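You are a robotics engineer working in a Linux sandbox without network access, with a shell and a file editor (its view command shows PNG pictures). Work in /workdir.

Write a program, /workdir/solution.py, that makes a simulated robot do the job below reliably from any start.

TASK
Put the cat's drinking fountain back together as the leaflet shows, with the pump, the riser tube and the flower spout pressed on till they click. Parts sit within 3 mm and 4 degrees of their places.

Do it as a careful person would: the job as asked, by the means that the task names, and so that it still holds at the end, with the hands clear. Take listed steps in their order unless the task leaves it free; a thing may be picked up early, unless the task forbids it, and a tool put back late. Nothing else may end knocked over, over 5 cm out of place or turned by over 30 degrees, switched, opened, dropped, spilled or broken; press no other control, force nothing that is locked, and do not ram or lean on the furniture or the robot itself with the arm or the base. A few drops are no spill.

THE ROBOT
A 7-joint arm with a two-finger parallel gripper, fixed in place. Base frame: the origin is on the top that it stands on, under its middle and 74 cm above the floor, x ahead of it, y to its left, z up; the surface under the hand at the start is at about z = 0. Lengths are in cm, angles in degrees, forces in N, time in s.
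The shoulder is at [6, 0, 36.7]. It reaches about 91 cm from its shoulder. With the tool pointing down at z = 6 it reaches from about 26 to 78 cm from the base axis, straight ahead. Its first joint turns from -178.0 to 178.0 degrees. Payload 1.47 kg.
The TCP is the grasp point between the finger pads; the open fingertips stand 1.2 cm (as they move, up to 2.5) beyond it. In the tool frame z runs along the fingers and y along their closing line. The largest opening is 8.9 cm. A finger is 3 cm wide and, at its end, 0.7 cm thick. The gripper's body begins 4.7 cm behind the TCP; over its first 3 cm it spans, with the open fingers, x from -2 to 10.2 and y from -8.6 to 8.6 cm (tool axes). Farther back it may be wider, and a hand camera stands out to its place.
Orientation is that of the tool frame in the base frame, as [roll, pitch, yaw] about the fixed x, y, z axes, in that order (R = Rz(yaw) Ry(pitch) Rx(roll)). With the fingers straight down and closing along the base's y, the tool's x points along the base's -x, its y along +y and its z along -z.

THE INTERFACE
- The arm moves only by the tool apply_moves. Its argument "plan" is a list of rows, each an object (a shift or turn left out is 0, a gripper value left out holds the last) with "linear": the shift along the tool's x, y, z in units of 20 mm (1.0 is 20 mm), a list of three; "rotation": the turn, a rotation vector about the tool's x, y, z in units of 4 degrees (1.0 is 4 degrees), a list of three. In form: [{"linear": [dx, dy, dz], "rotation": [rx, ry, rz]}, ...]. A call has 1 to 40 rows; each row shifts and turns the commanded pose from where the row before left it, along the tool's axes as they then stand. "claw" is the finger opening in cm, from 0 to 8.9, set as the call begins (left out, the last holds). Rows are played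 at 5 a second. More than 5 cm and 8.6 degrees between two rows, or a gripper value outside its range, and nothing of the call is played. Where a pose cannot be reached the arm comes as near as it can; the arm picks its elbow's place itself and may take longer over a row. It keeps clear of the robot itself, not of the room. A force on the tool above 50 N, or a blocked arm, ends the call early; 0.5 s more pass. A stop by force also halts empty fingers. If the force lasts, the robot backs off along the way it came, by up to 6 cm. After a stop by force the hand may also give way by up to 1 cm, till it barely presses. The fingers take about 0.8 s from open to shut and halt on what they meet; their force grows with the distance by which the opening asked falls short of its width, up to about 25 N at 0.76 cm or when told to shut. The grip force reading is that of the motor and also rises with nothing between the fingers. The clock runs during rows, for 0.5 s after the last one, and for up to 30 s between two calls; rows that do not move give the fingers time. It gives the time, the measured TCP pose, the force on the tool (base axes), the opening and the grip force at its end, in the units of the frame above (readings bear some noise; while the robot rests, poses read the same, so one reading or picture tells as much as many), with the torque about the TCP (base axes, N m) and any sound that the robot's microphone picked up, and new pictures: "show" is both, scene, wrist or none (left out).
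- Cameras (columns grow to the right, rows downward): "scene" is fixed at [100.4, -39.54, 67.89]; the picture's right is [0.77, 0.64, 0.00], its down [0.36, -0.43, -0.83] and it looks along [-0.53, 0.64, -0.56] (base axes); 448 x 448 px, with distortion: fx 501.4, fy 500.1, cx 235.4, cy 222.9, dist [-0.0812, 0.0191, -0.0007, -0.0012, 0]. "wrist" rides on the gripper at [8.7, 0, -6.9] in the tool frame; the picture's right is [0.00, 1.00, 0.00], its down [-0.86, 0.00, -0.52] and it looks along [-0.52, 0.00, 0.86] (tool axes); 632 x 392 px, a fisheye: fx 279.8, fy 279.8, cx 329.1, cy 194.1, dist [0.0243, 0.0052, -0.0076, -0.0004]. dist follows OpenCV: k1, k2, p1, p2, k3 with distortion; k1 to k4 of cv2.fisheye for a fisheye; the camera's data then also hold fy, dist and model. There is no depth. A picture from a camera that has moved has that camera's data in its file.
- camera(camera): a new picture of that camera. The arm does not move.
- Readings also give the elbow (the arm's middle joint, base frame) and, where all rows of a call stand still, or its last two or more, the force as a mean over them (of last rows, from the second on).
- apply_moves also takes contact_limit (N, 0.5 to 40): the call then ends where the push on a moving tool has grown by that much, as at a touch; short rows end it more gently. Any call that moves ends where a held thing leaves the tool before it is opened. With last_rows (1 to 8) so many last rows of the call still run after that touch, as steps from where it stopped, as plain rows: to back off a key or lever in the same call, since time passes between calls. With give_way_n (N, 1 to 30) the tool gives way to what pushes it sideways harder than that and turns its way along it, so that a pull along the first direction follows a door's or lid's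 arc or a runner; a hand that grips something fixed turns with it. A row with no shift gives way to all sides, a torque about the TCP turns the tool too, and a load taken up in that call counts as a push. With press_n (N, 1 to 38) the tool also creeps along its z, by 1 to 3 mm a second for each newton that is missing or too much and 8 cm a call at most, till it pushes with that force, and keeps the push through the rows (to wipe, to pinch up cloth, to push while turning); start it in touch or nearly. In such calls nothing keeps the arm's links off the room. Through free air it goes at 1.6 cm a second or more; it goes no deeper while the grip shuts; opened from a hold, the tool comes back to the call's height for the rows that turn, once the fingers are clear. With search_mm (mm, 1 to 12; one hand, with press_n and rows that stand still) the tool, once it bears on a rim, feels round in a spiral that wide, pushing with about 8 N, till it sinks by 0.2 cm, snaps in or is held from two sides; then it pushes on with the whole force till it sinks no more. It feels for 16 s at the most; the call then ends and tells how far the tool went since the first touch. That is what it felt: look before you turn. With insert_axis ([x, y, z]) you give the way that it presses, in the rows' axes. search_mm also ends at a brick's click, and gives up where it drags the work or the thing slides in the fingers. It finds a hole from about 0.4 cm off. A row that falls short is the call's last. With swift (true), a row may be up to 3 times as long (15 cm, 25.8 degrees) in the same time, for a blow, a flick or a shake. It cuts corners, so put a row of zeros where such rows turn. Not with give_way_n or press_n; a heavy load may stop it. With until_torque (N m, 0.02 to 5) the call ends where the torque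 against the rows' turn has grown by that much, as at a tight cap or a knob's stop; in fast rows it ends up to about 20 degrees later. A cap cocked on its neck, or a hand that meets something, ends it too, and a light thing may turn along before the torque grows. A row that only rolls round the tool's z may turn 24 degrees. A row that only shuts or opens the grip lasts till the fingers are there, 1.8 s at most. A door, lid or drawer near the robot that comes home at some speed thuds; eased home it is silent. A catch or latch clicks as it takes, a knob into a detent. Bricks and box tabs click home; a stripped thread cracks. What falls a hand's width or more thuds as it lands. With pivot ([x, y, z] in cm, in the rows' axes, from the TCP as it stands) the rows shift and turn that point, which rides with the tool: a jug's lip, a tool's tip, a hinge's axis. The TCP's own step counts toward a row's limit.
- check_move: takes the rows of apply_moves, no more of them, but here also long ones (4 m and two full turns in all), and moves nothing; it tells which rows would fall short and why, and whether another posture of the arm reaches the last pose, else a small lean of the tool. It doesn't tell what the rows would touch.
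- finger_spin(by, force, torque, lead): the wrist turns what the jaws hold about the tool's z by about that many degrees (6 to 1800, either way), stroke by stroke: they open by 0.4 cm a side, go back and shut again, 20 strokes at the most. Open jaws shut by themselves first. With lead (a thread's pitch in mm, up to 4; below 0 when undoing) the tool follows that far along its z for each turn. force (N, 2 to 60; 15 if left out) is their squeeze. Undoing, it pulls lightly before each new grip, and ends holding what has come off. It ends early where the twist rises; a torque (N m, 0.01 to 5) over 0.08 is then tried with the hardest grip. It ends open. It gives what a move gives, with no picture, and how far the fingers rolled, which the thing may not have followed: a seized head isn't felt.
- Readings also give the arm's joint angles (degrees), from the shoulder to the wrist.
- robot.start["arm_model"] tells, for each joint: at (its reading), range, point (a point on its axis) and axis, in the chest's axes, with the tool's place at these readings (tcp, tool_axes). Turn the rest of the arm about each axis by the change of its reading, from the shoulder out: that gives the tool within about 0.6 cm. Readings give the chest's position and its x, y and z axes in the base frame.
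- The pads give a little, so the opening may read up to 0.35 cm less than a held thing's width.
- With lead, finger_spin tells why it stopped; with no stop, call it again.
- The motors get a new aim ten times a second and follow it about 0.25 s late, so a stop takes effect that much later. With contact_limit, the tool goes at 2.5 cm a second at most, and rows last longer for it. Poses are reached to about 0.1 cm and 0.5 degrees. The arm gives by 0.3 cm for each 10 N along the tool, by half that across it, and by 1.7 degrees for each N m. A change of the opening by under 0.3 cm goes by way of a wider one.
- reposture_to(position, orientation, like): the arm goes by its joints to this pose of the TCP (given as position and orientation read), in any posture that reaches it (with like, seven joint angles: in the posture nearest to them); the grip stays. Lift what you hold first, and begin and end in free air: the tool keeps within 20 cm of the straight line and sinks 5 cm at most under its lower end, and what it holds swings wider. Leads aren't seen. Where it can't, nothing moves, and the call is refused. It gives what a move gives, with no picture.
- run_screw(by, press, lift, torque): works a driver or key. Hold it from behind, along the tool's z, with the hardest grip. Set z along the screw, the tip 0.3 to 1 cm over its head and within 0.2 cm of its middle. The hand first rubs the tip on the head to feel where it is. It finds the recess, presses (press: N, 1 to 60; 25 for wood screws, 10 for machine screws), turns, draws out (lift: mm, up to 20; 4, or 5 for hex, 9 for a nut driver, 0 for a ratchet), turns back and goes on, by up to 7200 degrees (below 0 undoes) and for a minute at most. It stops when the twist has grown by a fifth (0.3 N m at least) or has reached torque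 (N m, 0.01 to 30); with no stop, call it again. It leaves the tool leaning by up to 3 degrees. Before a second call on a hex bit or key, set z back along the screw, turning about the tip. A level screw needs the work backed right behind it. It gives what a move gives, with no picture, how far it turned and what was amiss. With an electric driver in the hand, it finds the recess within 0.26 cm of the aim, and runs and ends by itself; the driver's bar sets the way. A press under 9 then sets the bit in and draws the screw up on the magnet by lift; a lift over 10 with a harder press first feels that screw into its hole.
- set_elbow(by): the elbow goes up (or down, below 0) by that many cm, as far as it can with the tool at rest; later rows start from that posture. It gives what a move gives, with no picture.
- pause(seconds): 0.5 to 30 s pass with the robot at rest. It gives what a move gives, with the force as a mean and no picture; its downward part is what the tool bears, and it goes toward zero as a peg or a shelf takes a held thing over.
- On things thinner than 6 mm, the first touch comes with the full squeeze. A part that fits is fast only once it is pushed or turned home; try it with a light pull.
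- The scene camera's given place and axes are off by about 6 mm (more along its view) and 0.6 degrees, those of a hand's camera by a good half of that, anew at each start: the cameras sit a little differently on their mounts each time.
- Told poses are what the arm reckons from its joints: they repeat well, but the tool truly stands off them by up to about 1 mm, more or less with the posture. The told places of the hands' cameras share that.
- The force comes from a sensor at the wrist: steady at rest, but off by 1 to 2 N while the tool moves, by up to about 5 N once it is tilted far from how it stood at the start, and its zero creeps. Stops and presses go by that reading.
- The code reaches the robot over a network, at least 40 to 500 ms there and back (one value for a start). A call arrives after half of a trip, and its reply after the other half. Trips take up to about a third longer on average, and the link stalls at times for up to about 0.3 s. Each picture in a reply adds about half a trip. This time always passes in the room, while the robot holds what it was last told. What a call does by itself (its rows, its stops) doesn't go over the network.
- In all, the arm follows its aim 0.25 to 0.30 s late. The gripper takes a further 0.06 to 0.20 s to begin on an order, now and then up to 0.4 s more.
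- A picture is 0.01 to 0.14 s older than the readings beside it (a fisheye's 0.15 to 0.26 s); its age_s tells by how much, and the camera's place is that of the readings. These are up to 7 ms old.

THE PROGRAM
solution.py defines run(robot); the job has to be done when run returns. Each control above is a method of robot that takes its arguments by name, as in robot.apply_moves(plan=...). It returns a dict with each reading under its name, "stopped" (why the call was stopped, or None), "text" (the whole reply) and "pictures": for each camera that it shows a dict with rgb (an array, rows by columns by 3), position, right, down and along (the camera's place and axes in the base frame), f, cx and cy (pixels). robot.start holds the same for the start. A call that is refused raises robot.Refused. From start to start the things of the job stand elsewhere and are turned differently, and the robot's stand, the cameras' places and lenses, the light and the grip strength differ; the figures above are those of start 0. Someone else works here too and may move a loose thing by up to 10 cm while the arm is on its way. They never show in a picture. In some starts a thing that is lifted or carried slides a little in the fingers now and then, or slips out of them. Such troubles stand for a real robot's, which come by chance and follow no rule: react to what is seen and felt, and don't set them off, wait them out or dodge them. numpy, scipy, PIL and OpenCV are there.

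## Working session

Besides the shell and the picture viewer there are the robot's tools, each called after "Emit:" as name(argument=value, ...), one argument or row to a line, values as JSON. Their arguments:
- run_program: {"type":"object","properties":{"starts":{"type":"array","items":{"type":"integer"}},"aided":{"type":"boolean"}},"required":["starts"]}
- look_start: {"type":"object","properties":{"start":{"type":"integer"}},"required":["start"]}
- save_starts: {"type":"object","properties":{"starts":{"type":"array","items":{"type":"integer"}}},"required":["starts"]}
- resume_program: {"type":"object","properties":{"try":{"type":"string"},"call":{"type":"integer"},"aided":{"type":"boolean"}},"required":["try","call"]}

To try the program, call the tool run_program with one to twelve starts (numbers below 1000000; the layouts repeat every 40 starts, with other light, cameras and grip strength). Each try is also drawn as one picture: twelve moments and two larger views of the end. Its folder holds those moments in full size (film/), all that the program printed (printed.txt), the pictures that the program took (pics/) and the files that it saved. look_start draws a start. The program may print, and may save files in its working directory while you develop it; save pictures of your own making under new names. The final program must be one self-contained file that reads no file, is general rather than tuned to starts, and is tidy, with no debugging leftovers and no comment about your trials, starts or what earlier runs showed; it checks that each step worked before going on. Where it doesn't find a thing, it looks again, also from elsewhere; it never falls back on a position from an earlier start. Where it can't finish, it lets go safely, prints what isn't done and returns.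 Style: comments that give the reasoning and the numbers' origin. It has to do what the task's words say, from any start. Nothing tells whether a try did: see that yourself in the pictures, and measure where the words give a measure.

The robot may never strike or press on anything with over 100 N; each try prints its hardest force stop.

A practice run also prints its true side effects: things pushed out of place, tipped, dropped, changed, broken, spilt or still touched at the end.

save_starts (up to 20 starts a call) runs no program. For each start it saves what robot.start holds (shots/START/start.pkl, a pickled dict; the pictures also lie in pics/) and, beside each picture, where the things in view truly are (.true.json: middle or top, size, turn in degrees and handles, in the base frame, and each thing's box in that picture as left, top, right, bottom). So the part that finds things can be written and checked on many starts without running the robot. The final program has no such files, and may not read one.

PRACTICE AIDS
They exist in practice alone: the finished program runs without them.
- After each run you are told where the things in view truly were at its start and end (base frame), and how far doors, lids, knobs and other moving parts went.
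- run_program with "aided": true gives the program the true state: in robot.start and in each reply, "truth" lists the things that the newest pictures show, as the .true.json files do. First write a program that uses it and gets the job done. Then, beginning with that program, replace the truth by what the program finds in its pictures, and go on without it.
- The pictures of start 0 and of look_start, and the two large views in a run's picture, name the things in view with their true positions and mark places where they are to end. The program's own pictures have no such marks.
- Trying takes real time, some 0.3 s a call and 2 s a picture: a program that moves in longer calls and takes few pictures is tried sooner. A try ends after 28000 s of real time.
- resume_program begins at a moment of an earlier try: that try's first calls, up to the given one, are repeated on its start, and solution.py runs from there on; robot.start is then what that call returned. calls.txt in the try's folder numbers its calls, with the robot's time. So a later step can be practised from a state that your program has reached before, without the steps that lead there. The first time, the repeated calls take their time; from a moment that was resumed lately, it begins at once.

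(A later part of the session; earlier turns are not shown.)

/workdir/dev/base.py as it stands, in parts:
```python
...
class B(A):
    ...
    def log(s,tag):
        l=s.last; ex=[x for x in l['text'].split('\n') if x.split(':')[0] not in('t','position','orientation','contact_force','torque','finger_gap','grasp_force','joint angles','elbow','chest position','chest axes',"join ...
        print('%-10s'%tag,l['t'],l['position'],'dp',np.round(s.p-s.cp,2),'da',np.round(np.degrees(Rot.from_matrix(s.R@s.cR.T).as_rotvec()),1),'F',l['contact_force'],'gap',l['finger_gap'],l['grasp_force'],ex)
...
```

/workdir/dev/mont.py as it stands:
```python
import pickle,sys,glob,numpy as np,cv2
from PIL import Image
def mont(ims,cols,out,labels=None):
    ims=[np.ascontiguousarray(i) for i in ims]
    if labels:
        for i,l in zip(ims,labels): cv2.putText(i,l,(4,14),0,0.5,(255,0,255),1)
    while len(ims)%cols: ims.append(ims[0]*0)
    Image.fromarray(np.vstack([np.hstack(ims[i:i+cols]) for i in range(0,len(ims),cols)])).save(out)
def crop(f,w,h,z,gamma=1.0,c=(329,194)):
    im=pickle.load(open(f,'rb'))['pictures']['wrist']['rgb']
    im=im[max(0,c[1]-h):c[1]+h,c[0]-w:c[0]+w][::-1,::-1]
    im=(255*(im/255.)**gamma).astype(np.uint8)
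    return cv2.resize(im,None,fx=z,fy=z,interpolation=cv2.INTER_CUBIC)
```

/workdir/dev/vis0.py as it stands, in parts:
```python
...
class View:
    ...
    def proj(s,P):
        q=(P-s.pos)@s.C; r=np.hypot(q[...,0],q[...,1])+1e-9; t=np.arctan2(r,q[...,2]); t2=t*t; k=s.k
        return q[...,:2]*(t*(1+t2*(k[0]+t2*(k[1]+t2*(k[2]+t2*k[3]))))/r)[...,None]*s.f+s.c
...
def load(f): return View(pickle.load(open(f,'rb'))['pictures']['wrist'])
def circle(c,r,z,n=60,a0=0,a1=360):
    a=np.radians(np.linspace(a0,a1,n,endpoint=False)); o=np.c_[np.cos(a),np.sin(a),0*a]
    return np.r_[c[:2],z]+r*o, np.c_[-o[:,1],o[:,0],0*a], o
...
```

Emit:
run_program(
  starts=[0,1,2,3,4,5,6,7,8,9,11,12],
  aided=true,
)

```text
start 0: the program ran to its end; ended at 32 s after 19 calls; force stops 0; side effects: none; picture: runs/008_start0/film.png
truly, at the start (base frame, cm): fountain basin middle [38.8, 33.3, 3.6], turned -101.0 degrees; foam block middle [36.6, 19.1, 1.4], turned 85.0 degrees; filter carrier middle [10.0, 39.6, 1.0], turned 0.0 degrees; carbon filter middle [78.1, 28.2, 1.2], turned 9.0 degrees; steel drinking lid middle [60.4, 40.7, 1.4], turned 0.0 degrees; cordless pump middle [38.7, 50.0, 2.0], turned -158.0 degrees; riser tube middle [46.7, 13.8, 3.5], turned 8.0 degrees; flower spout middle [28.6, 16.4, 1.4], turned 37.0 degrees
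truly, at the end (base frame, cm): fountain basin middle [38.8, 33.3, 3.6], turned -101.0 degrees; foam block middle [36.6, 19.1, 1.4], turned 85.0 degrees; filter carrier middle [10.0, 39.6, 1.0], turned 0.0 degrees; carbon filter middle [78.1, 28.2, 1.2], turned 9.0 degrees; steel drinking lid middle [60.4, 40.7, 1.4], turned 0.0 degrees; cordless pump middle [38.7, 50.0, 2.0], turned -158.0 degrees; riser tube middle [46.7, 13.8, 3.5], turned 8.0 degrees; flower spout middle [28.6, 16.4, 1.4], turned 37.0 degrees; leaflet middle [36.0, 64.5, 13.3], turned -1.0 degrees
go         0.8 [40.37, 16.12, 36.01] dp [-0.05 -0.05  0.01] da [ 0.  -0.1  0. ] F [0.1, -0.2, 0.0] gap 8.88 0.1 []
repost [ 45.4  -0.9   0.  115.8  -0.   65.1 135. ] 0.0 -> [38.84, 33.3, 33.98] [49.7, -0.7, -4.4, 115.7, 0.1, 65.1, 134.7] 7.0 None
go         8.1 [38.83, 33.29, 33.98] dp [ 0.03 -0.01 -0.02] da [0.1 0.1 0.3] F [-0.1, 0.1, 0.0] gap 8.88 0.1 ['mean force: [0.04, -0.13, -0.07]']
go         11.6 [38.83, 33.3, 34.02] dp [0.03 0.   0.02] da [0.  0.  0.2] F [0.0, 0.0, -0.2] gap 8.88 0.1 []
go         15.0 [38.8, 33.33, 34.0] dp [0.   0.03 0.  ] da [ 0.1 -0.1  0.1] F [0.2, -0.1, 0.3] gap 8.88 0.1 []
go         18.5 [38.83, 33.3, 33.98] dp [ 0.03  0.   -0.02] da [0.2 0.1 0.1] F [0.2, 0.0, -0.1] gap 8.88 0.1 []
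go         21.1 [38.79, 33.28, 14.97] dp [-0.01 -0.02 -0.03] da [ 0.1  0.1 -0. ] F [-0.2, -0.2, 0.0] gap 8.88 0.0 []
go         24.6 [38.76, 33.32, 15.01] dp [-0.04  0.02  0.01] da [ 0.1  0.  -0.1] F [0.1, 0.0, 0.2] gap 8.88 0.1 []
go         28.1 [38.78, 33.29, 15.0] dp [-0.02 -0.01  0.  ] da [0.2 0.  0.1] F [0.0, 0.2, -0.1] gap 8.88 0.1 []
go         31.6 [38.81, 33.29, 14.99] dp [ 0.01 -0.01 -0.01] da [-0.   0.1  0.1] F [0.1, 0.2, -0.3] gap 8.88 0.0 []
[90.2, 23.1, -44.9, 127.8, 26.5, 38.5, 115.8]

start 1: the program ran to its end; ended at 37 s after 19 calls; force stops 0; side effects: none; picture: runs/008_start1/film.png
truly, at the start (base frame, cm): fountain basin middle [33.9, -41.7, 3.6], turned -27.0 degrees; foam block middle [29.5, -24.0, 1.4], turned -33.0 degrees; filter carrier middle [64.1, -33.8, 1.0], turned -149.0 degrees; carbon filter middle [-8.5, -29.5, 1.2], turned -177.0 degrees; steel drinking lid middle [10.6, -39.4, 1.4], turned -172.0 degrees; cordless pump middle [28.5, -17.9, 2.0], turned 112.0 degrees; riser tube middle [35.8, -18.6, 3.5], turned -156.0 degrees; flower spout middle [45.5, -20.1, 1.4], turned 48.0 degrees
truly, at the end (base frame, cm): fountain basin middle [33.9, -41.7, 3.6], turned -27.0 degrees; foam block middle [29.5, -24.0, 1.4], turned -33.0 degrees; filter carrier middle [64.1, -33.8, 1.0], turned -149.0 degrees; carbon filter middle [-8.5, -29.5, 1.2], turned -177.0 degrees; steel drinking lid middle [10.6, -39.4, 1.4], turned -172.0 degrees; cordless pump middle [28.5, -17.9, 2.0], turned 112.0 degrees; riser tube middle [35.8, -18.6, 3.5], turned -156.0 degrees; flower spout middle [45.5, -20.1, 1.4], turned 48.0 degrees; leaflet middle [35.4, -65.2, 13.3], turned -178.0 degrees; fern middle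 [74.0, -56.0, 17.0], turned -50.0 degrees
go         1.3 [46.01, -4.93, 36.07] dp [-0.03 -0.02  0.07] da [ 0.  -0.1  0. ] F [-0.3, 0.0, -0.2] gap 8.89 0.0 []
repost [-56.2   5.7   0.  108.    0.   66.3 135. ] 0.0 -> [33.94, -41.59, 34.03] [-62.2, 5.5, 6.4, 108.1, -0.8, 66.4, 135.8] 4.6 None
go         6.9 [33.87, -41.69, 34.02] dp [-0.03  0.01  0.02] da [ 0.   0.1 -0.2] F [-0.1, 0.3, 0.1] gap 8.89 0.1 ['mean force: [-0.07, 0.34, 0.18]']
go         11.2 [33.91, -41.74, 33.99] dp [ 0.01 -0.04 -0.01] da [ 0.   0.  -0.1] F [-0.2, 0.3, 0.0] gap 8.89 0.0 []
go         15.5 [33.87, -41.67, 33.95] dp [-0.03  0.03 -0.05] da [-0.  -0.1  0. ] F [-0.1, 0.3, -0.2] gap 8.89 0.0 []
go         19.8 [33.92, -41.65, 33.96] dp [ 0.02  0.05 -0.04] da [ 0.2 -0.1  0.2] F [-0.2, 0.1, 0.1] gap 8.89 0.1 []
go         23.7 [33.92, -41.72, 14.97] dp [ 0.02 -0.02 -0.03] da [ 0.2 -0.1  0.1] F [0.0, 0.1, 0.3] gap 8.89 0.0 []
go         27.9 [33.9, -41.73, 15.05] dp [ 0.   -0.03  0.05] da [-0.  -0.2  0. ] F [-0.2, 0.1, -0.1] gap 8.89 0.0 []
go         32.2 [33.89, -41.71, 15.03] dp [-0.01 -0.01  0.03] da [ 0.1 -0.1  0.1] F [-0.2, 0.6, 0.2] gap 8.89 0.1 []
go         36.4 [33.89, -41.68, 15.02] dp [-0.01  0.02  0.02] da [-0.  -0.1  0.1] F [0.1, 0.2, -0.1] gap 8.89 0.0 []
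[-18.4, 27.1, -39.1, 120.2, 26.1, 41.0, 116.7]

start 2: the program ran to its end; ended at 31 s after 19 calls; force stops 0; side effects: none; picture: runs/008_start2/film.png
truly, at the start (base frame, cm): fountain basin middle [45.7, 5.9, 3.6], turned 33.0 degrees; foam block middle [61.0, 0.7, 1.4], turned 71.0 degrees; filter carrier middle [67.4, 18.8, 1.0], turned -140.0 degrees; carbon filter middle [14.9, -26.6, 1.2], turned -105.0 degrees; steel drinking lid middle [32.7, -15.3, 1.4], turned -135.0 degrees; cordless pump middle [67.3, -2.5, 2.0], turned 144.0 degrees; riser tube middle [51.0, -16.7, 3.5], turned -151.0 degrees; flower spout middle [52.7, 24.5, 1.4], turned 162.0 degrees
truly, at the end (base frame, cm): fountain basin middle [45.7, 5.9, 3.6], turned 33.0 degrees; foam block middle [61.0, 0.7, 1.4], turned 71.0 degrees; filter carrier middle [67.4, 18.8, 1.0], turned -140.0 degrees; steel drinking lid middle [32.7, -15.3, 1.4], turned -135.0 degrees; cordless pump middle [67.3, -2.5, 2.0], turned 144.0 degrees; riser tube middle [51.0, -16.7, 3.5], turned -151.0 degrees; flower spout middle [52.7, 24.5, 1.4], turned 162.0 degrees; leaflet middle [70.1, -20.5, 13.3], turned -136.0 degrees
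go         0.8 [46.0, 20.35, 35.97] dp [-0.07 -0.02 -0.03] da [0. 0. 0.] F [-0.2, 0.3, -0.4] gap 8.88 0.2 []
repost [  8.5 -13.5   0.  129.   -0.   64.5 135. ] 0.0 -> [45.66, 5.86, 33.95] [5.7, -13.5, 2.6, 129.0, 0.5, 64.6, 134.4] 7.2 None
go         8.2 [45.67, 5.86, 33.96] dp [-0.03 -0.04 -0.04] da [-0.2  0.1  0.1] F [-0.4, 0.1, -0.2] gap 8.88 0.1 ['mean force: [-0.3, 0.04, -0.26]']
go         11.6 [45.7, 5.88, 33.99] dp [ 0.   -0.02 -0.01] da [-0.1 -0.1 -0.1] F [-0.1, 0.3, 0.0] gap 8.88 0.1 []
go         14.9 [45.67, 5.89, 33.94] dp [-0.03 -0.01 -0.06] da [-0.  -0.   0.2] F [-0.5, 0.0, -0.1] gap 8.88 0.1 []
go         18.3 [45.67, 5.92, 33.97] dp [-0.03  0.02 -0.03] da [0.1 0.1 0. ] F [-0.4, 0.0, 0.2] gap 8.88 0.2 []
go         20.8 [45.7, 5.78, 14.97] dp [ 0.   -0.12 -0.03] da [ 0.1  0.2 -0.1] F [-0.4, -0.1, -0.2] gap 8.88 0.1 []
go         24.1 [45.73, 5.88, 15.01] dp [ 0.03 -0.02  0.01] da [ 0.1  0.  -0.1] F [-0.3, 0.1, -0.2] gap 8.88 0.0 []
go         27.5 [45.68, 5.93, 14.97] dp [-0.02  0.03 -0.03] da [ 0.1 -0.1  0.1] F [-0.4, -0.1, -0.6] gap 8.88 0.1 []
go         30.9 [45.71, 5.91, 15.03] dp [0.01 0.01 0.03] da [ 0.  -0.1  0.1] F [-0.1, 0.2, 0.1] gap 8.88 0.1 []
[73.5, 14.7, -63.0, 142.3, 24.3, 33.1, 117.0]

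start 3: the program ran to its end; ended at 36 s after 19 calls; force stops 0; side effects: none; picture: runs/008_start3/film.png
truly, at the start (base frame, cm): fountain basin middle [41.7, 12.2, 3.6], turned 53.0 degrees; foam block middle [19.4, -8.5, 1.4], turned 47.0 degrees; filter carrier middle [73.3, 17.8, 1.0], turned -158.0 degrees; carbon filter middle [21.7, -33.2, 1.2], turned -156.0 degrees; steel drinking lid middle [38.1, -18.2, 1.4], turned -135.0 degrees; cordless pump middle [50.5, -4.4, 2.0], turned -144.0 degrees; riser tube middle [52.4, 23.0, 3.5], turned 49.0 degrees; flower spout middle [61.0, 3.6, 1.4], turned -46.0 degrees; leaflet middle [65.9, -22.8, 13.3], turned -129.0 degrees
truly, at the end (base frame, cm): fountain basin middle [41.7, 12.2, 3.6], turned 53.0 degrees; foam block middle [19.4, -8.5, 1.4], turned 47.0 degrees; filter carrier middle [73.3, 17.8, 1.0], turned -158.0 degrees; carbon filter middle [21.7, -33.2, 1.2], turned -156.0 degrees; steel drinking lid middle [38.1, -18.2, 1.4], turned -135.0 degrees; cordless pump middle [50.5, -4.4, 2.0], turned -144.0 degrees; riser tube middle [52.4, 23.0, 3.5], turned 49.0 degrees; flower spout middle [61.0, 3.6, 1.4], turned -46.0 degrees; leaflet middle [65.9, -22.8, 13.3], turned -129.0 degrees
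go         0.9 [41.22, -24.84, 35.94] dp [ 0.01 -0.03 -0.06] da [-0.   0.1  0. ] F [-0.2, 0.1, 0.2] gap 8.88 0.0 []
repost [ 18.9 -18.2   0.  133.3  -0.   64.9 135. ] 0.0 -> [41.7, 12.19, 33.97] [19.3, -18.2, -0.4, 133.3, -0.1, 64.9, 135.1] 3.9 None
go         5.3 [41.7, 12.19, 33.98] dp [ 0.   -0.01 -0.02] da [ 0.   0.  -0.1] F [0.0, -0.2, -0.2] gap 8.88 0.1 ['mean force: [0.06, 0.02, 0.05]']
go         10.2 [41.71, 12.17, 33.95] dp [ 0.01 -0.03 -0.05] da [-0.   0.1 -0.2] F [0.2, 0.0, 0.1] gap 8.88 0.1 []
go         14.4 [41.68, 12.22, 33.96] dp [-0.02  0.02 -0.04] da [-0.1 -0.   0. ] F [0.2, 0.0, 0.2] gap 8.88 0.1 []
go         18.6 [41.69, 12.15, 33.99] dp [-0.01 -0.05 -0.01] da [ 0.1 -0.2  0.2] F [0.2, 0.2, -0.2] gap 8.88 0.0 []
go         22.5 [41.69, 12.18, 15.01] dp [-0.01 -0.02  0.01] da [ 0. -0.  0.] F [0.5, 0.0, 0.2] gap 8.88 0.2 []
go         26.7 [41.73, 12.18, 15.06] dp [ 0.03 -0.02  0.06] da [-0.1  0.  -0.2] F [-0.1, 0.4, -0.2] gap 8.88 0.1 []
go         30.9 [41.69, 12.19, 15.0] dp [-0.01 -0.01  0.  ] da [ 0.   0.1 -0.2] F [0.0, 0.0, 0.0] gap 8.88 0.0 []
go         35.1 [41.72, 12.17, 15.05] dp [ 0.02 -0.03  0.05] da [ 0.1 -0.2 -0.3] F [0.1, 0.0, 0.2] gap 8.88 0.0 []
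[95.1, 10.2, -73.9, 147.6, 19.6, 30.8, 120.8]

start 4: the program ran to its end; ended at 31 s after 19 calls; force stops 0; side effects: none; picture: runs/008_start4/film.png
truly, at the start (base frame, cm): fountain basin middle [33.3, -1.7, 3.6], turned 82.0 degrees; foam block middle [38.9, -26.4, 1.4], turned -148.0 degrees; filter carrier middle [60.1, -23.6, 1.0], turned 165.0 degrees; carbon filter middle [-4.2, -28.7, 1.2], turned 148.0 degrees; steel drinking lid middle [23.7, -26.7, 1.4], turned 2.0 degrees; cordless pump middle [44.2, -23.7, 2.0], turned 84.0 degrees; riser tube middle [44.4, -29.7, 3.5], turned 136.0 degrees; flower spout middle [53.3, -3.3, 1.4], turned 66.0 degrees; leaflet middle [38.8, -50.2, 13.3], turned -176.0 degrees
truly, at the end (base frame, cm): fountain basin middle [33.3, -1.7, 3.6], turned 82.0 degrees; foam block middle [38.9, -26.4, 1.4], turned -148.0 degrees; filter carrier middle [60.1, -23.6, 1.0], turned 165.0 degrees; carbon filter middle [-4.2, -28.7, 1.2], turned 148.0 degrees; steel drinking lid middle [23.7, -26.7, 1.4], turned 2.0 degrees; cordless pump middle [44.2, -23.7, 2.0], turned 84.0 degrees; riser tube middle [44.4, -29.7, 3.5], turned 136.0 degrees; flower spout middle [53.3, -3.3, 1.4], turned 66.0 degrees
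go         1.3 [20.33, -44.73, 36.02] dp [-0.04 -0.02  0.02] da [-0.1 -0.  -0. ] F [-0.2, 0.4, 0.0] gap 8.88 0.0 []
repost [ -3.5 -40.8   0.  149.5  -0.   71.3 135. ] 0.0 -> [33.3, -1.63, 34.02] [-5.3, -40.7, 1.6, 149.4, 0.9, 71.4, 133.9] 3.7 None
go         4.9 [33.32, -1.68, 34.03] dp [0.02 0.02 0.03] da [-0.1  0.1  0.3] F [-0.3, 0.1, 0.0] gap 8.88 0.0 ['mean force: [-0.04, 0.04, -0.02]']
go         8.7 [33.3, -1.72, 34.02] dp [ 0.   -0.02  0.02] da [-0.2  0.1 -0. ] F [0.0, 0.2, -0.2] gap 8.88 0.0 []
go         12.5 [33.31, -1.74, 34.02] dp [ 0.01 -0.04  0.02] da [ 0.1 -0.1  0.1] F [-0.4, -0.1, 0.0] gap 8.88 0.2 []
go         16.2 [33.3, -1.74, 33.99] dp [ 0.   -0.04 -0.01] da [ 0.1  0.1 -0.1] F [0.0, 0.8, -0.2] gap 8.88 0.0 []
go         19.4 [33.23, -1.7, 15.0] dp [-0.07  0.    0.  ] da [ 0.1  0.2 -0.1] F [-0.1, 0.0, 0.3] gap 8.88 0.1 []
go         23.2 [33.26, -1.68, 14.99] dp [-0.04  0.02 -0.01] da [0.  0.1 0.1] F [-0.1, 0.2, 0.0] gap 8.88 0.0 []
go         27.0 [33.31, -1.69, 15.01] dp [0.01 0.01 0.01] da [0.1 0.2 0.1] F [0.1, 0.0, 0.1] gap 8.88 0.1 []
go         30.8 [33.29, -1.68, 15.03] dp [-0.01  0.02  0.03] da [ 0.1 -0.  -0. ] F [0.3, 0.0, 0.3] gap 8.88 0.1 []
[32.6, -20.6, -43.1, 167.2, -27.5, 31.1, 154.1]

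start 5: the program ran to its end; ended at 41 s after 19 calls; force stops 0; side effects: none; picture: runs/008_start5/film.png
truly, at the start (base frame, cm): fountain basin middle [40.3, -4.4, 3.6], turned 160.0 degrees; foam block middle [45.8, -28.1, 1.4], turned 169.0 degrees; filter carrier middle [78.2, -17.0, 1.0], turned 159.0 degrees; carbon filter middle [7.3, -30.5, 1.2], turned 171.0 degrees; steel drinking lid middle [27.1, -29.6, 1.4], turned -180.0 degrees; cordless pump middle [45.7, -37.6, 2.0], turned -13.0 degrees; riser tube middle [62.5, -25.6, 3.5], turned -2.0 degrees; flower spout middle [56.8, -3.3, 1.4], turned -14.0 degrees
truly, at the end (base frame, cm): fountain basin middle [40.3, -4.4, 3.6], turned 160.0 degrees; foam block middle [45.8, -28.1, 1.4], turned 169.0 degrees; filter carrier middle [78.2, -17.0, 1.0], turned 159.0 degrees; carbon filter middle [7.3, -30.5, 1.2], turned 171.0 degrees; steel drinking lid middle [27.1, -29.6, 1.4], turned -180.0 degrees; cordless pump middle [45.7, -37.6, 2.0], turned -13.0 degrees; riser tube middle [62.5, -25.6, 3.5], turned -2.0 degrees; flower spout middle [56.8, -3.3, 1.4], turned -14.0 degrees
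go         1.4 [36.24, 14.71, 36.03] dp [-0.02  0.01  0.03] da [ 0.1 -0.1 -0. ] F [0.0, 0.0, -0.5] gap 8.87 0.0 []
repost [ -7.3 -24.7   0.  138.6  -0.   66.  135. ] 0.0 -> [40.3, -4.48, 33.94] [-9.8, -24.8, 2.0, 138.9, 1.0, 65.8, 133.9] 8.1 None
go         9.6 [40.31, -4.47, 33.95] dp [ 0.01 -0.07 -0.05] da [ 0.  -0.2  0.1] F [0.1, 0.0, 0.0] gap 8.87 0.1 ['mean force: [0.01, -0.01, 0.03]']
go         14.0 [40.3, -4.4, 33.99] dp [ 0.    0.   -0.01] da [-0.   0.   0.2] F [0.0, 0.0, 0.0] gap 8.87 0.0 []
go         18.4 [40.3, -4.4, 34.02] dp [0.   0.   0.02] da [ 0.   0.1 -0.1] F [0.2, -0.1, 0.1] gap 8.87 0.1 []
go         22.8 [40.26, -4.4, 34.0] dp [-0.04  0.    0.  ] da [-0.  0.  0.] F [0.0, 0.1, 0.0] gap 8.87 0.1 []
go         26.9 [40.27, -4.41, 15.01] dp [-0.03 -0.01  0.01] da [ 0.   0.1 -0.1] F [0.1, 0.0, 0.3] gap 8.87 0.1 []
go         31.2 [40.31, -4.4, 15.0] dp [0.01 0.   0.  ] da [-0.   0.2  0.2] F [0.1, 0.1, 0.4] gap 8.87 0.1 []
go         35.5 [40.31, -4.39, 15.03] dp [0.01 0.01 0.03] da [0.2 0.1 0. ] F [0.0, 0.2, 0.2] gap 8.87 0.0 []
go         39.9 [40.34, -4.39, 14.97] dp [ 0.04  0.01 -0.03] da [-0. -0.  0.] F [0.0, 0.0, 0.2] gap 8.87 0.1 []
[28.4, -3.0, -36.3, 154.2, -3.8, 28.2, 137.8]

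start 6: the program ran to its end; ended at 28 s after 19 calls; force stops 0; side effects: none; picture: runs/008_start6/film.png
truly, at the start (base frame, cm): fountain basin middle [44.5, -25.8, 3.6], turned -174.0 degrees; foam block middle [35.6, -10.3, 1.4], turned 154.0 degrees; filter carrier middle [75.5, -30.9, 1.0], turned -154.0 degrees; carbon filter middle [7.0, -23.7, 1.2], turned -175.0 degrees; steel drinking lid middle [24.5, -35.5, 1.4], turned 180.0 degrees; cordless pump middle [45.2, -12.7, 2.0], turned 11.0 degrees; riser tube middle [45.7, -40.8, 3.5], turned 162.0 degrees; flower spout middle [58.1, -15.4, 1.4], turned -96.0 degrees
truly, at the end (base frame, cm): fountain basin middle [44.5, -25.8, 3.6], turned -174.0 degrees; foam block middle [35.6, -10.3, 1.4], turned 154.0 degrees; filter carrier middle [75.5, -30.9, 1.0], turned -154.0 degrees; carbon filter middle [7.0, -23.7, 1.2], turned -175.0 degrees; steel drinking lid middle [24.5, -35.5, 1.4], turned 180.0 degrees; cordless pump middle [45.2, -12.7, 2.0], turned 11.0 degrees; riser tube middle [45.7, -40.8, 3.5], turned 162.0 degrees; flower spout middle [58.1, -15.4, 1.4], turned -96.0 degrees; leaflet middle [45.7, -57.7, 13.3], turned 175.0 degrees
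go         1.0 [46.29, -0.53, 36.1] dp [-0.01  0.02  0.1 ] da [-0.1 -0.1 -0. ] F [0.0, -0.2, 0.3] gap 8.88 0.1 []
repost [-33.8  -1.6   0.  116.6   0.   65.  135. ] 0.0 -> [44.5, -25.81, 33.98] [-18.5, -1.7, -15.2, 116.7, -0.2, 64.8, 135.2] 4.1 None
go         5.2 [44.51, -25.83, 33.99] dp [ 0.01 -0.03 -0.01] da [ 0.2 -0.3 -0.2] F [-0.1, 0.0, 0.0] gap 8.88 0.0 ['mean force: [0.05, 0.02, -0.07]']
go         8.5 [44.52, -25.76, 34.0] dp [0.02 0.04 0.  ] da [-0.1  0.2 -0.1] F [0.2, -0.2, 0.0] gap 8.88 0.1 []
go         11.8 [44.5, -25.78, 33.95] dp [ 0.    0.02 -0.05] da [0.1 0.1 0.1] F [0.1, 0.1, 0.3] gap 8.88 0.1 []
go         15.2 [44.52, -25.77, 33.95] dp [ 0.02  0.03 -0.05] da [-0.1 -0.1  0. ] F [-0.1, 0.0, 0.1] gap 8.88 0.0 []
go         17.6 [44.47, -25.84, 14.98] dp [-0.03 -0.04 -0.02] da [-0.1 -0.1 -0.1] F [0.1, -0.1, 0.2] gap 8.88 0.1 []
go         21.0 [44.52, -25.79, 14.99] dp [ 0.02  0.01 -0.01] da [-0.1 -0.   0. ] F [0.1, -0.1, 0.1] gap 8.88 0.0 []
go         24.3 [44.5, -25.81, 15.02] dp [ 0.   -0.01  0.02] da [-0.   0.1  0.1] F [0.1, 0.0, 0.1] gap 8.88 0.0 []
go         27.7 [44.52, -25.85, 15.07] dp [ 0.02 -0.05  0.07] da [ 0.  -0.2  0.1] F [0.0, -0.2, 0.2] gap 8.88 0.1 []
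[27.4, 33.1, -62.6, 127.1, 43.4, 45.1, 104.2]

start 7: the program ran to its end; ended at 32 s after 19 calls; force stops 0; side effects: none; picture: runs/008_start7/film.png
truly, at the start (base frame, cm): fountain basin middle [34.7, -18.4, 3.6], turned -104.0 degrees; foam block middle [33.8, -33.6, 1.4], turned 40.0 degrees; filter carrier middle [67.9, -40.4, 1.0], turned -169.0 degrees; carbon filter middle [11.3, -24.2, 1.2], turned -180.0 degrees; steel drinking lid middle [20.6, -42.4, 1.4], turned 180.0 degrees; cordless pump middle [43.0, -44.4, 2.0], turned -6.0 degrees; riser tube middle [65.9, -14.2, 3.5], turned -91.0 degrees; flower spout middle [43.4, -34.1, 1.4], turned 16.0 degrees; leaflet middle [45.4, -64.2, 13.3], turned 180.0 degrees
truly, at the end (base frame, cm): fountain basin middle [34.7, -18.4, 3.6], turned -104.0 degrees; foam block middle [33.8, -33.6, 1.4], turned 40.0 degrees; filter carrier middle [67.9, -40.4, 1.0], turned -169.0 degrees; carbon filter middle [11.3, -24.2, 1.2], turned -180.0 degrees; steel drinking lid middle [20.6, -42.4, 1.4], turned 180.0 degrees; cordless pump middle [43.0, -44.4, 2.0], turned -6.0 degrees; riser tube middle [65.9, -14.2, 3.5], turned -91.0 degrees; flower spout middle [43.4, -34.1, 1.4], turned 16.0 degrees
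go         0.9 [38.48, -33.1, 35.98] dp [ 0.02  0.04 -0.02] da [-0.1 -0.1  0. ] F [0.0, 0.0, -0.2] gap 8.87 0.1 []
repost [-32.7 -25.7   0.  139.4  -0.   66.2 135. ] 0.0 -> [34.7, -18.34, 33.98] [-33.3, -25.7, 0.6, 139.5, 0.3, 66.2, 134.8] 2.7 None
go         3.9 [34.72, -18.38, 33.99] dp [ 0.02  0.02 -0.01] da [ 0.1  0.  -0. ] F [0.0, -0.2, 0.0] gap 8.87 0.1 ['mean force: [-0.04, -0.07, -0.04]']
go         8.0 [34.7, -18.43, 33.98] dp [ 0.   -0.03 -0.02] da [ 0.1  0.2 -0. ] F [-0.3, -0.1, -0.1] gap 8.87 0.0 []
go         11.9 [34.69, -18.39, 33.98] dp [-0.01  0.01 -0.02] da [-0. -0. -0.] F [-0.2, -0.2, -0.1] gap 8.87 0.0 []
go         15.8 [34.69, -18.39, 34.0] dp [-0.01  0.01  0.  ] da [0.1 0.  0.1] F [-0.3, 0.1, -0.2] gap 8.87 0.2 []
go         19.2 [34.68, -18.39, 15.05] dp [-0.02  0.01  0.05] da [-0.   0.1 -0. ] F [-0.1, 0.1, -0.1] gap 8.87 0.1 []
go         23.2 [34.69, -18.44, 15.03] dp [-0.01 -0.04  0.03] da [ 0.   0.  -0.1] F [-0.3, 0.1, 0.0] gap 8.87 0.0 []
go         27.1 [34.7, -18.41, 14.99] dp [ 0.   -0.01 -0.01] da [-0.   0.   0.1] F [-0.2, 0.0, -0.1] gap 8.87 0.1 []
go         31.1 [34.71, -18.42, 15.0] dp [ 0.01 -0.02  0.  ] da [-0.1  0.2  0.1] F [-0.3, 0.1, 0.0] gap 8.87 0.1 []
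[2.2, -4.0, -35.6, 155.1, -5.3, 28.3, 138.9]

start 8: the program ran to its end; ended at 33 s after 19 calls; force stops 0; side effects: none; picture: runs/008_start8/film.png
truly, at the start (base frame, cm): fountain basin middle [50.4, -10.8, 3.6], turned -11.0 degrees; foam block middle [46.7, -26.2, 1.4], turned -151.0 degrees; filter carrier middle [71.6, -12.6, 1.0], turned -180.0 degrees; carbon filter middle [23.3, 0.0, 1.2], turned -155.0 degrees; steel drinking lid middle [29.5, -20.5, 1.4], turned 180.0 degrees; cordless pump middle [76.0, 9.4, 2.0], turned -117.0 degrees; riser tube middle [52.5, -24.7, 3.5], turned -166.0 degrees; flower spout middle [64.2, 10.4, 1.4], turned 102.0 degrees
truly, at the end (base frame, cm): fountain basin middle [50.4, -10.8, 3.6], turned -11.0 degrees; foam block middle [46.7, -26.2, 1.4], turned -151.0 degrees; filter carrier middle [71.6, -12.6, 1.0], turned -180.0 degrees; carbon filter middle [23.3, 0.0, 1.2], turned -155.0 degrees; steel drinking lid middle [29.5, -20.5, 1.4], turned 180.0 degrees; cordless pump middle [76.0, 9.4, 2.0], turned -117.0 degrees; riser tube middle [52.5, -24.7, 3.5], turned -166.0 degrees; flower spout middle [64.2, 10.4, 1.4], turned 102.0 degrees; leaflet middle [54.5, -42.0, 13.3], turned 179.0 degrees
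go         0.8 [47.25, 7.81, 36.04] dp [-0.04  0.    0.04] da [0. 0. 0.] F [-0.2, 0.0, 0.0] gap 8.88 0.1 []
repost [-13.7  -2.8   0.  118.   -0.   64.8 135. ] 0.0 -> [50.4, -10.85, 34.06] [-4.5, -2.9, -9.0, 118.0, -0.6, 64.8, 135.6] 7.1 None
go         8.2 [50.4, -10.83, 34.07] dp [ 0.   -0.03  0.07] da [-0.2 -0.1 -0. ] F [-0.2, 0.0, 0.2] gap 8.88 0.0 ['mean force: [-0.18, 0.06, 0.26]']
go         11.8 [50.4, -10.83, 34.03] dp [ 0.   -0.03  0.03] da [ 0.1 -0.   0.1] F [-0.1, 0.0, 0.3] gap 8.88 0.0 []
go         15.3 [50.38, -10.8, 33.96] dp [-0.02  0.   -0.04] da [ 0.1  0.2 -0. ] F [-0.1, 0.0, 0.2] gap 8.88 0.0 []
go         18.9 [50.37, -10.79, 33.93] dp [-0.03  0.01 -0.07] da [0.  0.1 0.1] F [0.0, -0.2, 0.1] gap 8.88 0.1 []
go         21.7 [50.4, -10.83, 15.06] dp [ 0.   -0.03  0.06] da [ 0.   0.1 -0. ] F [-0.1, -0.1, 0.3] gap 8.88 0.1 []
go         25.2 [50.43, -10.77, 15.07] dp [0.03 0.03 0.07] da [-0.1  0.3  0.1] F [-0.1, 0.0, 0.1] gap 8.88 0.0 []
go         28.8 [50.46, -10.8, 14.99] dp [ 0.06  0.   -0.01] da [ 0.2 -0.1 -0. ] F [-0.1, 0.0, 0.3] gap 8.88 0.1 []
go         32.3 [50.43, -10.8, 15.0] dp [0.03 0.   0.  ] da [ 0.1 -0.2  0.1] F [-0.1, 0.1, 0.3] gap 8.88 0.1 []
[44.3, 27.9, -58.1, 129.3, 37.2, 41.3, 108.3]

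start 9: the program ran to its end; ended at 31 s after 19 calls; force stops 0; side effects: none; picture: runs/008_start9/film.png
truly, at the start (base frame, cm): fountain basin middle [49.6, -24.2, 3.6], turned 178.0 degrees; foam block middle [65.5, -11.8, 1.4], turned -40.0 degrees; filter carrier middle [80.2, -27.5, 1.0], turned 153.0 degrees; carbon filter middle [21.0, -12.3, 1.2], turned -176.0 degrees; steel drinking lid middle [29.8, -31.2, 1.4], turned -178.0 degrees; cordless pump middle [62.7, -39.0, 2.0], turned 117.0 degrees; riser tube middle [44.4, -10.8, 3.5], turned 79.0 degrees; flower spout middle [64.6, -28.6, 1.4], turned 166.0 degrees
truly, at the end (base frame, cm): fountain basin middle [49.6, -24.2, 3.6], turned 178.0 degrees; foam block middle [65.5, -11.8, 1.4], turned -40.0 degrees; filter carrier middle [80.2, -27.5, 1.0], turned 153.0 degrees; carbon filter middle [21.0, -12.3, 1.2], turned -176.0 degrees; steel drinking lid middle [29.8, -31.2, 1.4], turned -178.0 degrees; cordless pump middle [62.7, -39.0, 2.0], turned 117.0 degrees; riser tube middle [44.4, -10.8, 3.5], turned 79.0 degrees; flower spout middle [64.6, -28.6, 1.4], turned 166.0 degrees; leaflet middle [55.4, -56.3, 13.3], turned 179.0 degrees
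go         1.2 [46.07, -3.53, 36.06] dp [-0.08 -0.02  0.06] da [-0.  -0.1 -0. ] F [0.6, -0.3, -0.1] gap 8.89 0.2 []
repost [-29.    5.1   0.  108.8  -0.   66.1 135. ] 0.0 -> [49.59, -24.2, 33.99] [-24.1, 5.0, -5.1, 108.9, 0.4, 66.1, 134.6] 7.6 None
go         8.6 [49.59, -24.2, 34.0] dp [-0.01  0.    0.  ] da [-0.1 -0.   0.1] F [0.5, 0.0, 0.1] gap 8.89 0.0 ['mean force: [0.52, -0.09, 0.01]']
go         11.9 [49.59, -24.21, 33.95] dp [-0.01 -0.01 -0.05] da [ 0.1 -0.1 -0.1] F [0.3, -0.2, 0.1] gap 8.89 0.0 []
go         15.2 [49.61, -24.2, 34.01] dp [0.01 0.   0.01] da [ 0.1  0.  -0.2] F [0.4, -0.2, 0.1] gap 8.89 0.0 []
go         18.5 [49.6, -24.2, 33.96] dp [ 0.    0.   -0.04] da [ 0.1  0.  -0.2] F [0.2, -0.1, 0.0] gap 8.89 0.0 []
go         20.9 [49.63, -24.15, 15.01] dp [0.03 0.05 0.01] da [ 0.1  0.  -0.2] F [0.6, -0.1, -0.1] gap 8.89 0.1 []
go         24.2 [49.57, -24.21, 15.06] dp [-0.03 -0.01  0.06] da [ 0.1  0.3 -0.1] F [0.5, -0.3, 0.0] gap 8.89 0.1 []
go         27.5 [49.58, -24.17, 15.08] dp [-0.02  0.03  0.08] da [ 0.  -0.1 -0.1] F [0.3, -0.4, 0.0] gap 8.89 0.1 []
go         30.8 [49.6, -24.22, 15.1] dp [ 0.   -0.02  0.1 ] da [-0.1 -0.1 -0.2] F [0.1, -0.3, 0.1] gap 8.89 0.0 []
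[8.1, 26.3, -38.3, 120.9, 25.0, 40.5, 117.6]

start 11: the program ran to its end; ended at 31 s after 19 calls; force stops 0; side effects: none; picture: runs/008_start11/film.png
truly, at the start (base frame, cm): fountain basin middle [37.8, -29.7, 3.6], turned -174.0 degrees; foam block middle [12.3, -51.1, 1.4], turned 84.0 degrees; filter carrier middle [68.0, -25.8, 1.0], turned 180.0 degrees; carbon filter middle [-5.1, -28.3, 1.2], turned 149.0 degrees; steel drinking lid middle [16.3, -36.2, 1.4], turned -170.0 degrees; cordless pump middle [36.8, -9.3, 2.0], turned -142.0 degrees; riser tube middle [33.3, -42.3, 3.5], turned 158.0 degrees; flower spout middle [45.6, -44.9, 1.4], turned 179.0 degrees
truly, at the end (base frame, cm): fountain basin middle [37.8, -29.7, 3.6], turned -174.0 degrees; foam block middle [12.3, -51.1, 1.4], turned 84.0 degrees; filter carrier middle [68.0, -25.8, 1.0], turned 180.0 degrees; carbon filter middle [-5.1, -28.3, 1.2], turned 149.0 degrees; steel drinking lid middle [16.3, -36.2, 1.4], turned -170.0 degrees; cordless pump middle [36.8, -9.3, 2.0], turned -142.0 degrees; riser tube middle [33.3, -42.3, 3.5], turned 158.0 degrees; flower spout middle [45.6, -44.9, 1.4], turned 179.0 degrees; leaflet middle [38.8, -65.6, 13.3], turned 178.0 degrees
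go         1.0 [41.99, -2.15, 36.05] dp [-0.05  0.    0.05] da [ 0.1 -0.   0. ] F [0.0, 0.1, 0.0] gap 8.88 0.1 []
repost [-43.   -6.9   0.  122.4   0.   64.5 135. ] 0.0 -> [37.77, -29.69, 33.97] [-41.0, -6.9, -2.0, 122.4, -0.2, 64.6, 135.4] 7.4 None
go         8.4 [37.78, -29.67, 33.99] dp [-0.02  0.03 -0.01] da [ 0.1  0.1 -0.1] F [-0.2, -0.2, -0.2] gap 8.88 0.1 ['mean force: [0.02, -0.11, -0.03]']
go         11.7 [37.8, -29.67, 33.94] dp [ 0.    0.03 -0.06] da [-0.   0.2  0. ] F [0.2, -0.2, 0.2] gap 8.88 0.2 []
go         15.0 [37.78, -29.7, 34.0] dp [-0.02  0.    0.  ] da [0.1 0.  0. ] F [0.0, -0.1, 0.0] gap 8.88 0.1 []
go         18.4 [37.82, -29.66, 34.06] dp [0.02 0.04 0.06] da [ 0.1  0.  -0.1] F [0.1, -0.3, 0.0] gap 8.88 0.1 []
go         20.8 [37.81, -29.68, 15.04] dp [0.01 0.02 0.04] da [ 0.1  0.  -0.1] F [0.0, -0.1, 0.1] gap 8.88 0.1 []
go         24.1 [37.78, -29.68, 15.0] dp [-0.02  0.02  0.  ] da [ 0.1 -0.2  0.1] F [-0.2, -0.2, 0.1] gap 8.88 0.0 []
go         27.4 [37.79, -29.69, 14.99] dp [-0.01  0.01 -0.01] da [-0.1 -0.1  0.1] F [-0.2, -0.2, 0.0] gap 8.88 0.1 []
go         30.7 [37.79, -29.72, 15.02] dp [-0.01 -0.02  0.02] da [ 0.1  0.  -0.2] F [0.0, -0.2, 0.1] gap 8.88 0.1 []
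[13.3, 20.7, -55.3, 134.7, 29.1, 36.9, 113.9]

start 12: the program ran to its end; ended at 31 s after 19 calls; force stops 0; side effects: none; picture: runs/008_start12/film.png
truly, at the start (base frame, cm): fountain basin middle [44.1, -31.4, 3.6], turned 178.0 degrees; foam block middle [26.1, -15.4, 1.4], turned -172.0 degrees; filter carrier middle [70.1, -22.5, 1.0], turned -156.0 degrees; carbon filter middle [6.6, -24.9, 1.2], turned 172.0 degrees; steel drinking lid middle [24.5, -40.5, 1.4], turned 180.0 degrees; cordless pump middle [39.8, -14.1, 2.0], turned -171.0 degrees; riser tube middle [31.7, -52.3, 3.5], turned 30.0 degrees; flower spout middle [48.5, -49.8, 1.4], turned 160.0 degrees; leaflet middle [44.9, -65.8, 13.3], turned 178.0 degrees
truly, at the end (base frame, cm): fountain basin middle [44.1, -31.4, 3.6], turned 178.0 degrees; foam block middle [26.1, -15.4, 1.4], turned -172.0 degrees; filter carrier middle [70.1, -22.5, 1.0], turned -156.0 degrees; carbon filter middle [6.6, -24.9, 1.2], turned 172.0 degrees; steel drinking lid middle [24.5, -40.5, 1.4], turned 180.0 degrees; cordless pump middle [39.8, -14.1, 2.0], turned -171.0 degrees; riser tube middle [31.7, -52.3, 3.5], turned 30.0 degrees; flower spout middle [48.5, -49.8, 1.4], turned 160.0 degrees; leaflet middle [44.9, -65.8, 13.3], turned 178.0 degrees
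go         0.9 [30.31, -38.01, 36.01] dp [-0.01  0.04  0.01] da [-0.1 -0.  -0. ] F [-0.1, 0.2, 0.2] gap 8.88 0.2 []
repost [-39.5   4.1   0.  110.    0.   65.9 135. ] 0.0 -> [44.06, -31.42, 33.99] [-49.0, 4.2, 9.7, 109.9, -0.6, 66.1, 135.3] 3.0 None
go         5.0 [44.06, -31.42, 33.99] dp [-0.04 -0.02 -0.01] da [0.2 0.  0.1] F [-0.4, 0.4, 0.6] gap 8.88 0.0 ['mean force: [-0.46, 0.36, 0.5]']
go         8.7 [44.13, -31.34, 33.95] dp [ 0.03  0.06 -0.05] da [ 0.1  0.2 -0. ] F [-0.2, 0.4, 0.4] gap 8.88 0.1 []
go         12.3 [44.11, -31.38, 34.02] dp [0.01 0.02 0.02] da [ 0.1 -0.1 -0. ] F [-0.2, 0.3, 0.2] gap 8.88 0.0 []
go         16.1 [44.09, -31.41, 34.0] dp [-0.01 -0.01  0.  ] da [ 0.1  0.  -0. ] F [-0.3, 0.3, 0.8] gap 8.88 0.1 []
go         19.1 [44.15, -31.37, 15.03] dp [0.05 0.03 0.03] da [ 0.1  0.  -0.1] F [-0.1, 0.3, 0.3] gap 8.88 0.1 []
go         22.8 [44.12, -31.41, 15.01] dp [ 0.02 -0.01  0.01] da [ 0.1 -0.2  0.1] F [-0.2, -0.3, 0.3] gap 8.88 0.1 []
go         26.5 [44.15, -31.34, 15.03] dp [0.05 0.06 0.03] da [-0.1 -0.1 -0.1] F [-0.2, 0.0, 0.5] gap 8.88 0.1 []
go         30.1 [44.13, -31.38, 15.05] dp [0.03 0.02 0.05] da [-0.  -0.  -0.1] F [-0.2, 0.3, 0.5] gap 8.88 0.2 []
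[-10.0, 23.1, -30.0, 122.4, 18.4, 38.7, 122.1]
```

```bash
cd /workdir; cat > dev/col.py <<'E'
import sys;sys.path.insert(0,'/workdir/dev')
from mont import *
from vis0 import *
import json
def wood(rgb):
    h=cv2.cvtColor(rgb,cv2.COLOR_RGB2HSV); m=(h[...,0]>=8)&(h[...,0]<=24)&(h[...,1]>85)&(h[...,2]>70)
    return np.median(rgb[m],0),m.mean()
pts={}
def add(k,v,P,w):
    u=v.proj(np.array(P,float)); ok=(u[:,0]>2)&(u[:,0]<629)&(u[:,1]>2)&(u[:,1]<225)
    if ok.any():
        c=np.stack([map_coordinates(v.rgb[...,i].astype(float),[u[ok,1],u[ok,0]],order=1) for i in range(3)],1); l=np.log((c+4)/(w+4))
        pts.setdefault(k,[]).append(np.c_[l[:,0]-l[:,1],l[:,2]-l[:,1],l[:,1]])
for d in sorted(glob.glob('runs/008_*')):
    ws=[]
    for n in 'high0 high1 high2 high3 low0 low1 low2 low3'.split():
        r=pickle.load(open(f'{d}/{n}.pkl','rb')); v=View(r['pictures']['wrist']); w,fr=wood(v.rgb); ws.append(w)
        for t in r['truth']:
            c=np.array(t['centre']);k=t['name'].split()[-1]
            if np.linalg.norm(c-v.pos)>55: continue
            if k=='basin':
                add('basin_in',v,circle(c,6,7.2,20)[0],w); add('wood',v,circle(c,12,0,40)[0],w)
            if k=='lid': add(k,v,circle(c,5,1.2,20)[0],w)
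            if k=='carrier': add(k,v,circle(c,4.5,1,20)[0],w)
            if k=='filter': add(k,v,circle(c,4.5,.8,20)[0],w); add('green',v,circle(c,1.4,2.2,8)[0],w)
            if k=='pump': add(k,v,circle(c,.8,1.8,8)[0],w)
            if k=='block': add(k,v,circle(c,.2,1.8,4)[0],w)
            if k=='tube': add(k,v,[[*c[:2],z] for z in (2,3,4,5)],w)
            if k=='spout': add('petal',v,circle(c,1.6,2,8)[0],w); add('yellow',v,circle(c,.1,2.3,3)[0],w)
    print(d[-8:],np.median(ws,0),np.ptp(np.log(np.array(ws)[:,2]/np.array(ws)[:,0])).round(2),wood(pickle.load(open(f'{d}/scene.pkl','rb'))['pictures']['scene']['rgb']))
for k,p in pts.items():
    p=np.vstack(p); print('%-9s'%k,len(p),*[np.percentile(p[:,i],[5,25,50,75,95]).round(2) for i in range(3)])
ims=[pickle.load(open(f'runs/008_start{s}/{n}.pkl','rb'))['pictures']['wrist']['rgb'] for s in (3,9) for n in('high0','high1','high2','high3','low0','low2')]
mont(ims,3,'view/a.png')
E
python3 dev/col.py
```

```text
8_start0 [164.5 125.5  77.5] 0.05 (array([189., 144.,  86.]), np.float64(0.46519750478316324))
8_start1 [148.5 120.5  82. ] 0.1 (array([118.,  92.,  58.]), np.float64(0.3142687739158163))
_start11 [178.5 141.5  93.5] 0.04 (array([172., 131.,  83.]), np.float64(0.5004583864795918))
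_start12 [161. 126.  85.] 0.03 (array([152., 120.,  82.]), np.float64(0.5113500478316326))
8_start2 [165.5 127.   77.5] 0.09 (array([168., 129.,  80.]), np.float64(0.4806531010841837))
8_start3 [196.  154.  100.5] 0.04 (array([165., 124.,  79.]), np.float64(0.40268753985969385))
8_start4 [164.  131.5  93.5] 0.04 (array([187., 144.,  97.]), np.float64(0.40589126275510207))
8_start5 [179.5 135.   83. ] 0.03 (array([180., 134.,  83.]), np.float64(0.4017956792091837))
8_start6 [185.5 145.5  94. ] 0.05 (array([189., 148.,  92.]), np.float64(0.4907824457908163))
8_start7 [201.5 158.  107. ] 0.02 (array([185., 138.,  88.]), np.float64(0.45870535714285715))
8_start8 [165.  120.   70.5] 0.04 (array([173., 119.,  68.]), np.float64(0.45485889668367346))
8_start9 [171.  135.   90.5] 0.06 (array([182., 142.,  96.]), np.float64(0.4563486527423469))
basin_in  1584 [-0.25 -0.23 -0.22 -0.21 -0.19] [0.3  0.33 0.35 0.36 0.38] [-0.52 -0.18 -0.02  0.09  0.21]
wood      3216 [-0.33 -0.04 -0.01  0.01  0.04] [-0.03  0.    0.03  0.08  0.42] [-0.38 -0.12  0.    0.1   0.25]
block     182 [-0.86 -0.81 -0.75 -0.7  -0.58] [0.82 0.87 0.89 0.92 0.95] [-0.77 -0.45 -0.33 -0.2  -0.11]
carrier   656 [-0.25 -0.25 -0.24 -0.24 -0.22] [0.36 0.38 0.39 0.4  0.41] [0.23 0.41 0.47 0.52 0.58]
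lid       922 [-0.28 -0.26 -0.25 -0.24 -0.23] [0.37 0.4  0.43 0.44 0.48] [-0.14  0.08  0.25  0.45  0.66]
pump      411 [-0.28 -0.26 -0.24 -0.21 -0.13] [0.3  0.38 0.41 0.44 0.48] [-1.6  -1.15 -0.88 -0.69 -0.42]
tube      205 [-0.22 -0.19 -0.18 -0.16 -0.13] [0.24 0.29 0.32 0.34 0.37] [-0.18  0.02  0.13  0.21  0.3 ]
petal     425 [-0.25 -0.23 -0.22 -0.18 -0.05] [0.03 0.29 0.36 0.37 0.41] [-0.09  0.34  0.46  0.53  0.63]
yellow    155 [-0.16 -0.1  -0.08 -0.06 -0.03] [-0.76 -0.61 -0.5  -0.34  0.08] [0.2  0.29 0.35 0.4  0.46]
filter    418 [-0.49 -0.31 -0.26 -0.25 -0.23] [0.18 0.36 0.4  0.41 0.47] [-3.47 -0.56 -0.44 -0.28 -0.02]
green     124 [-0.91 -0.81 -0.64 -0.4  -0.12] [-0.29 -0.16  0.03  0.25  0.5 ] [-3.51 -3.08 -0.8  -0.17  0.18]
```

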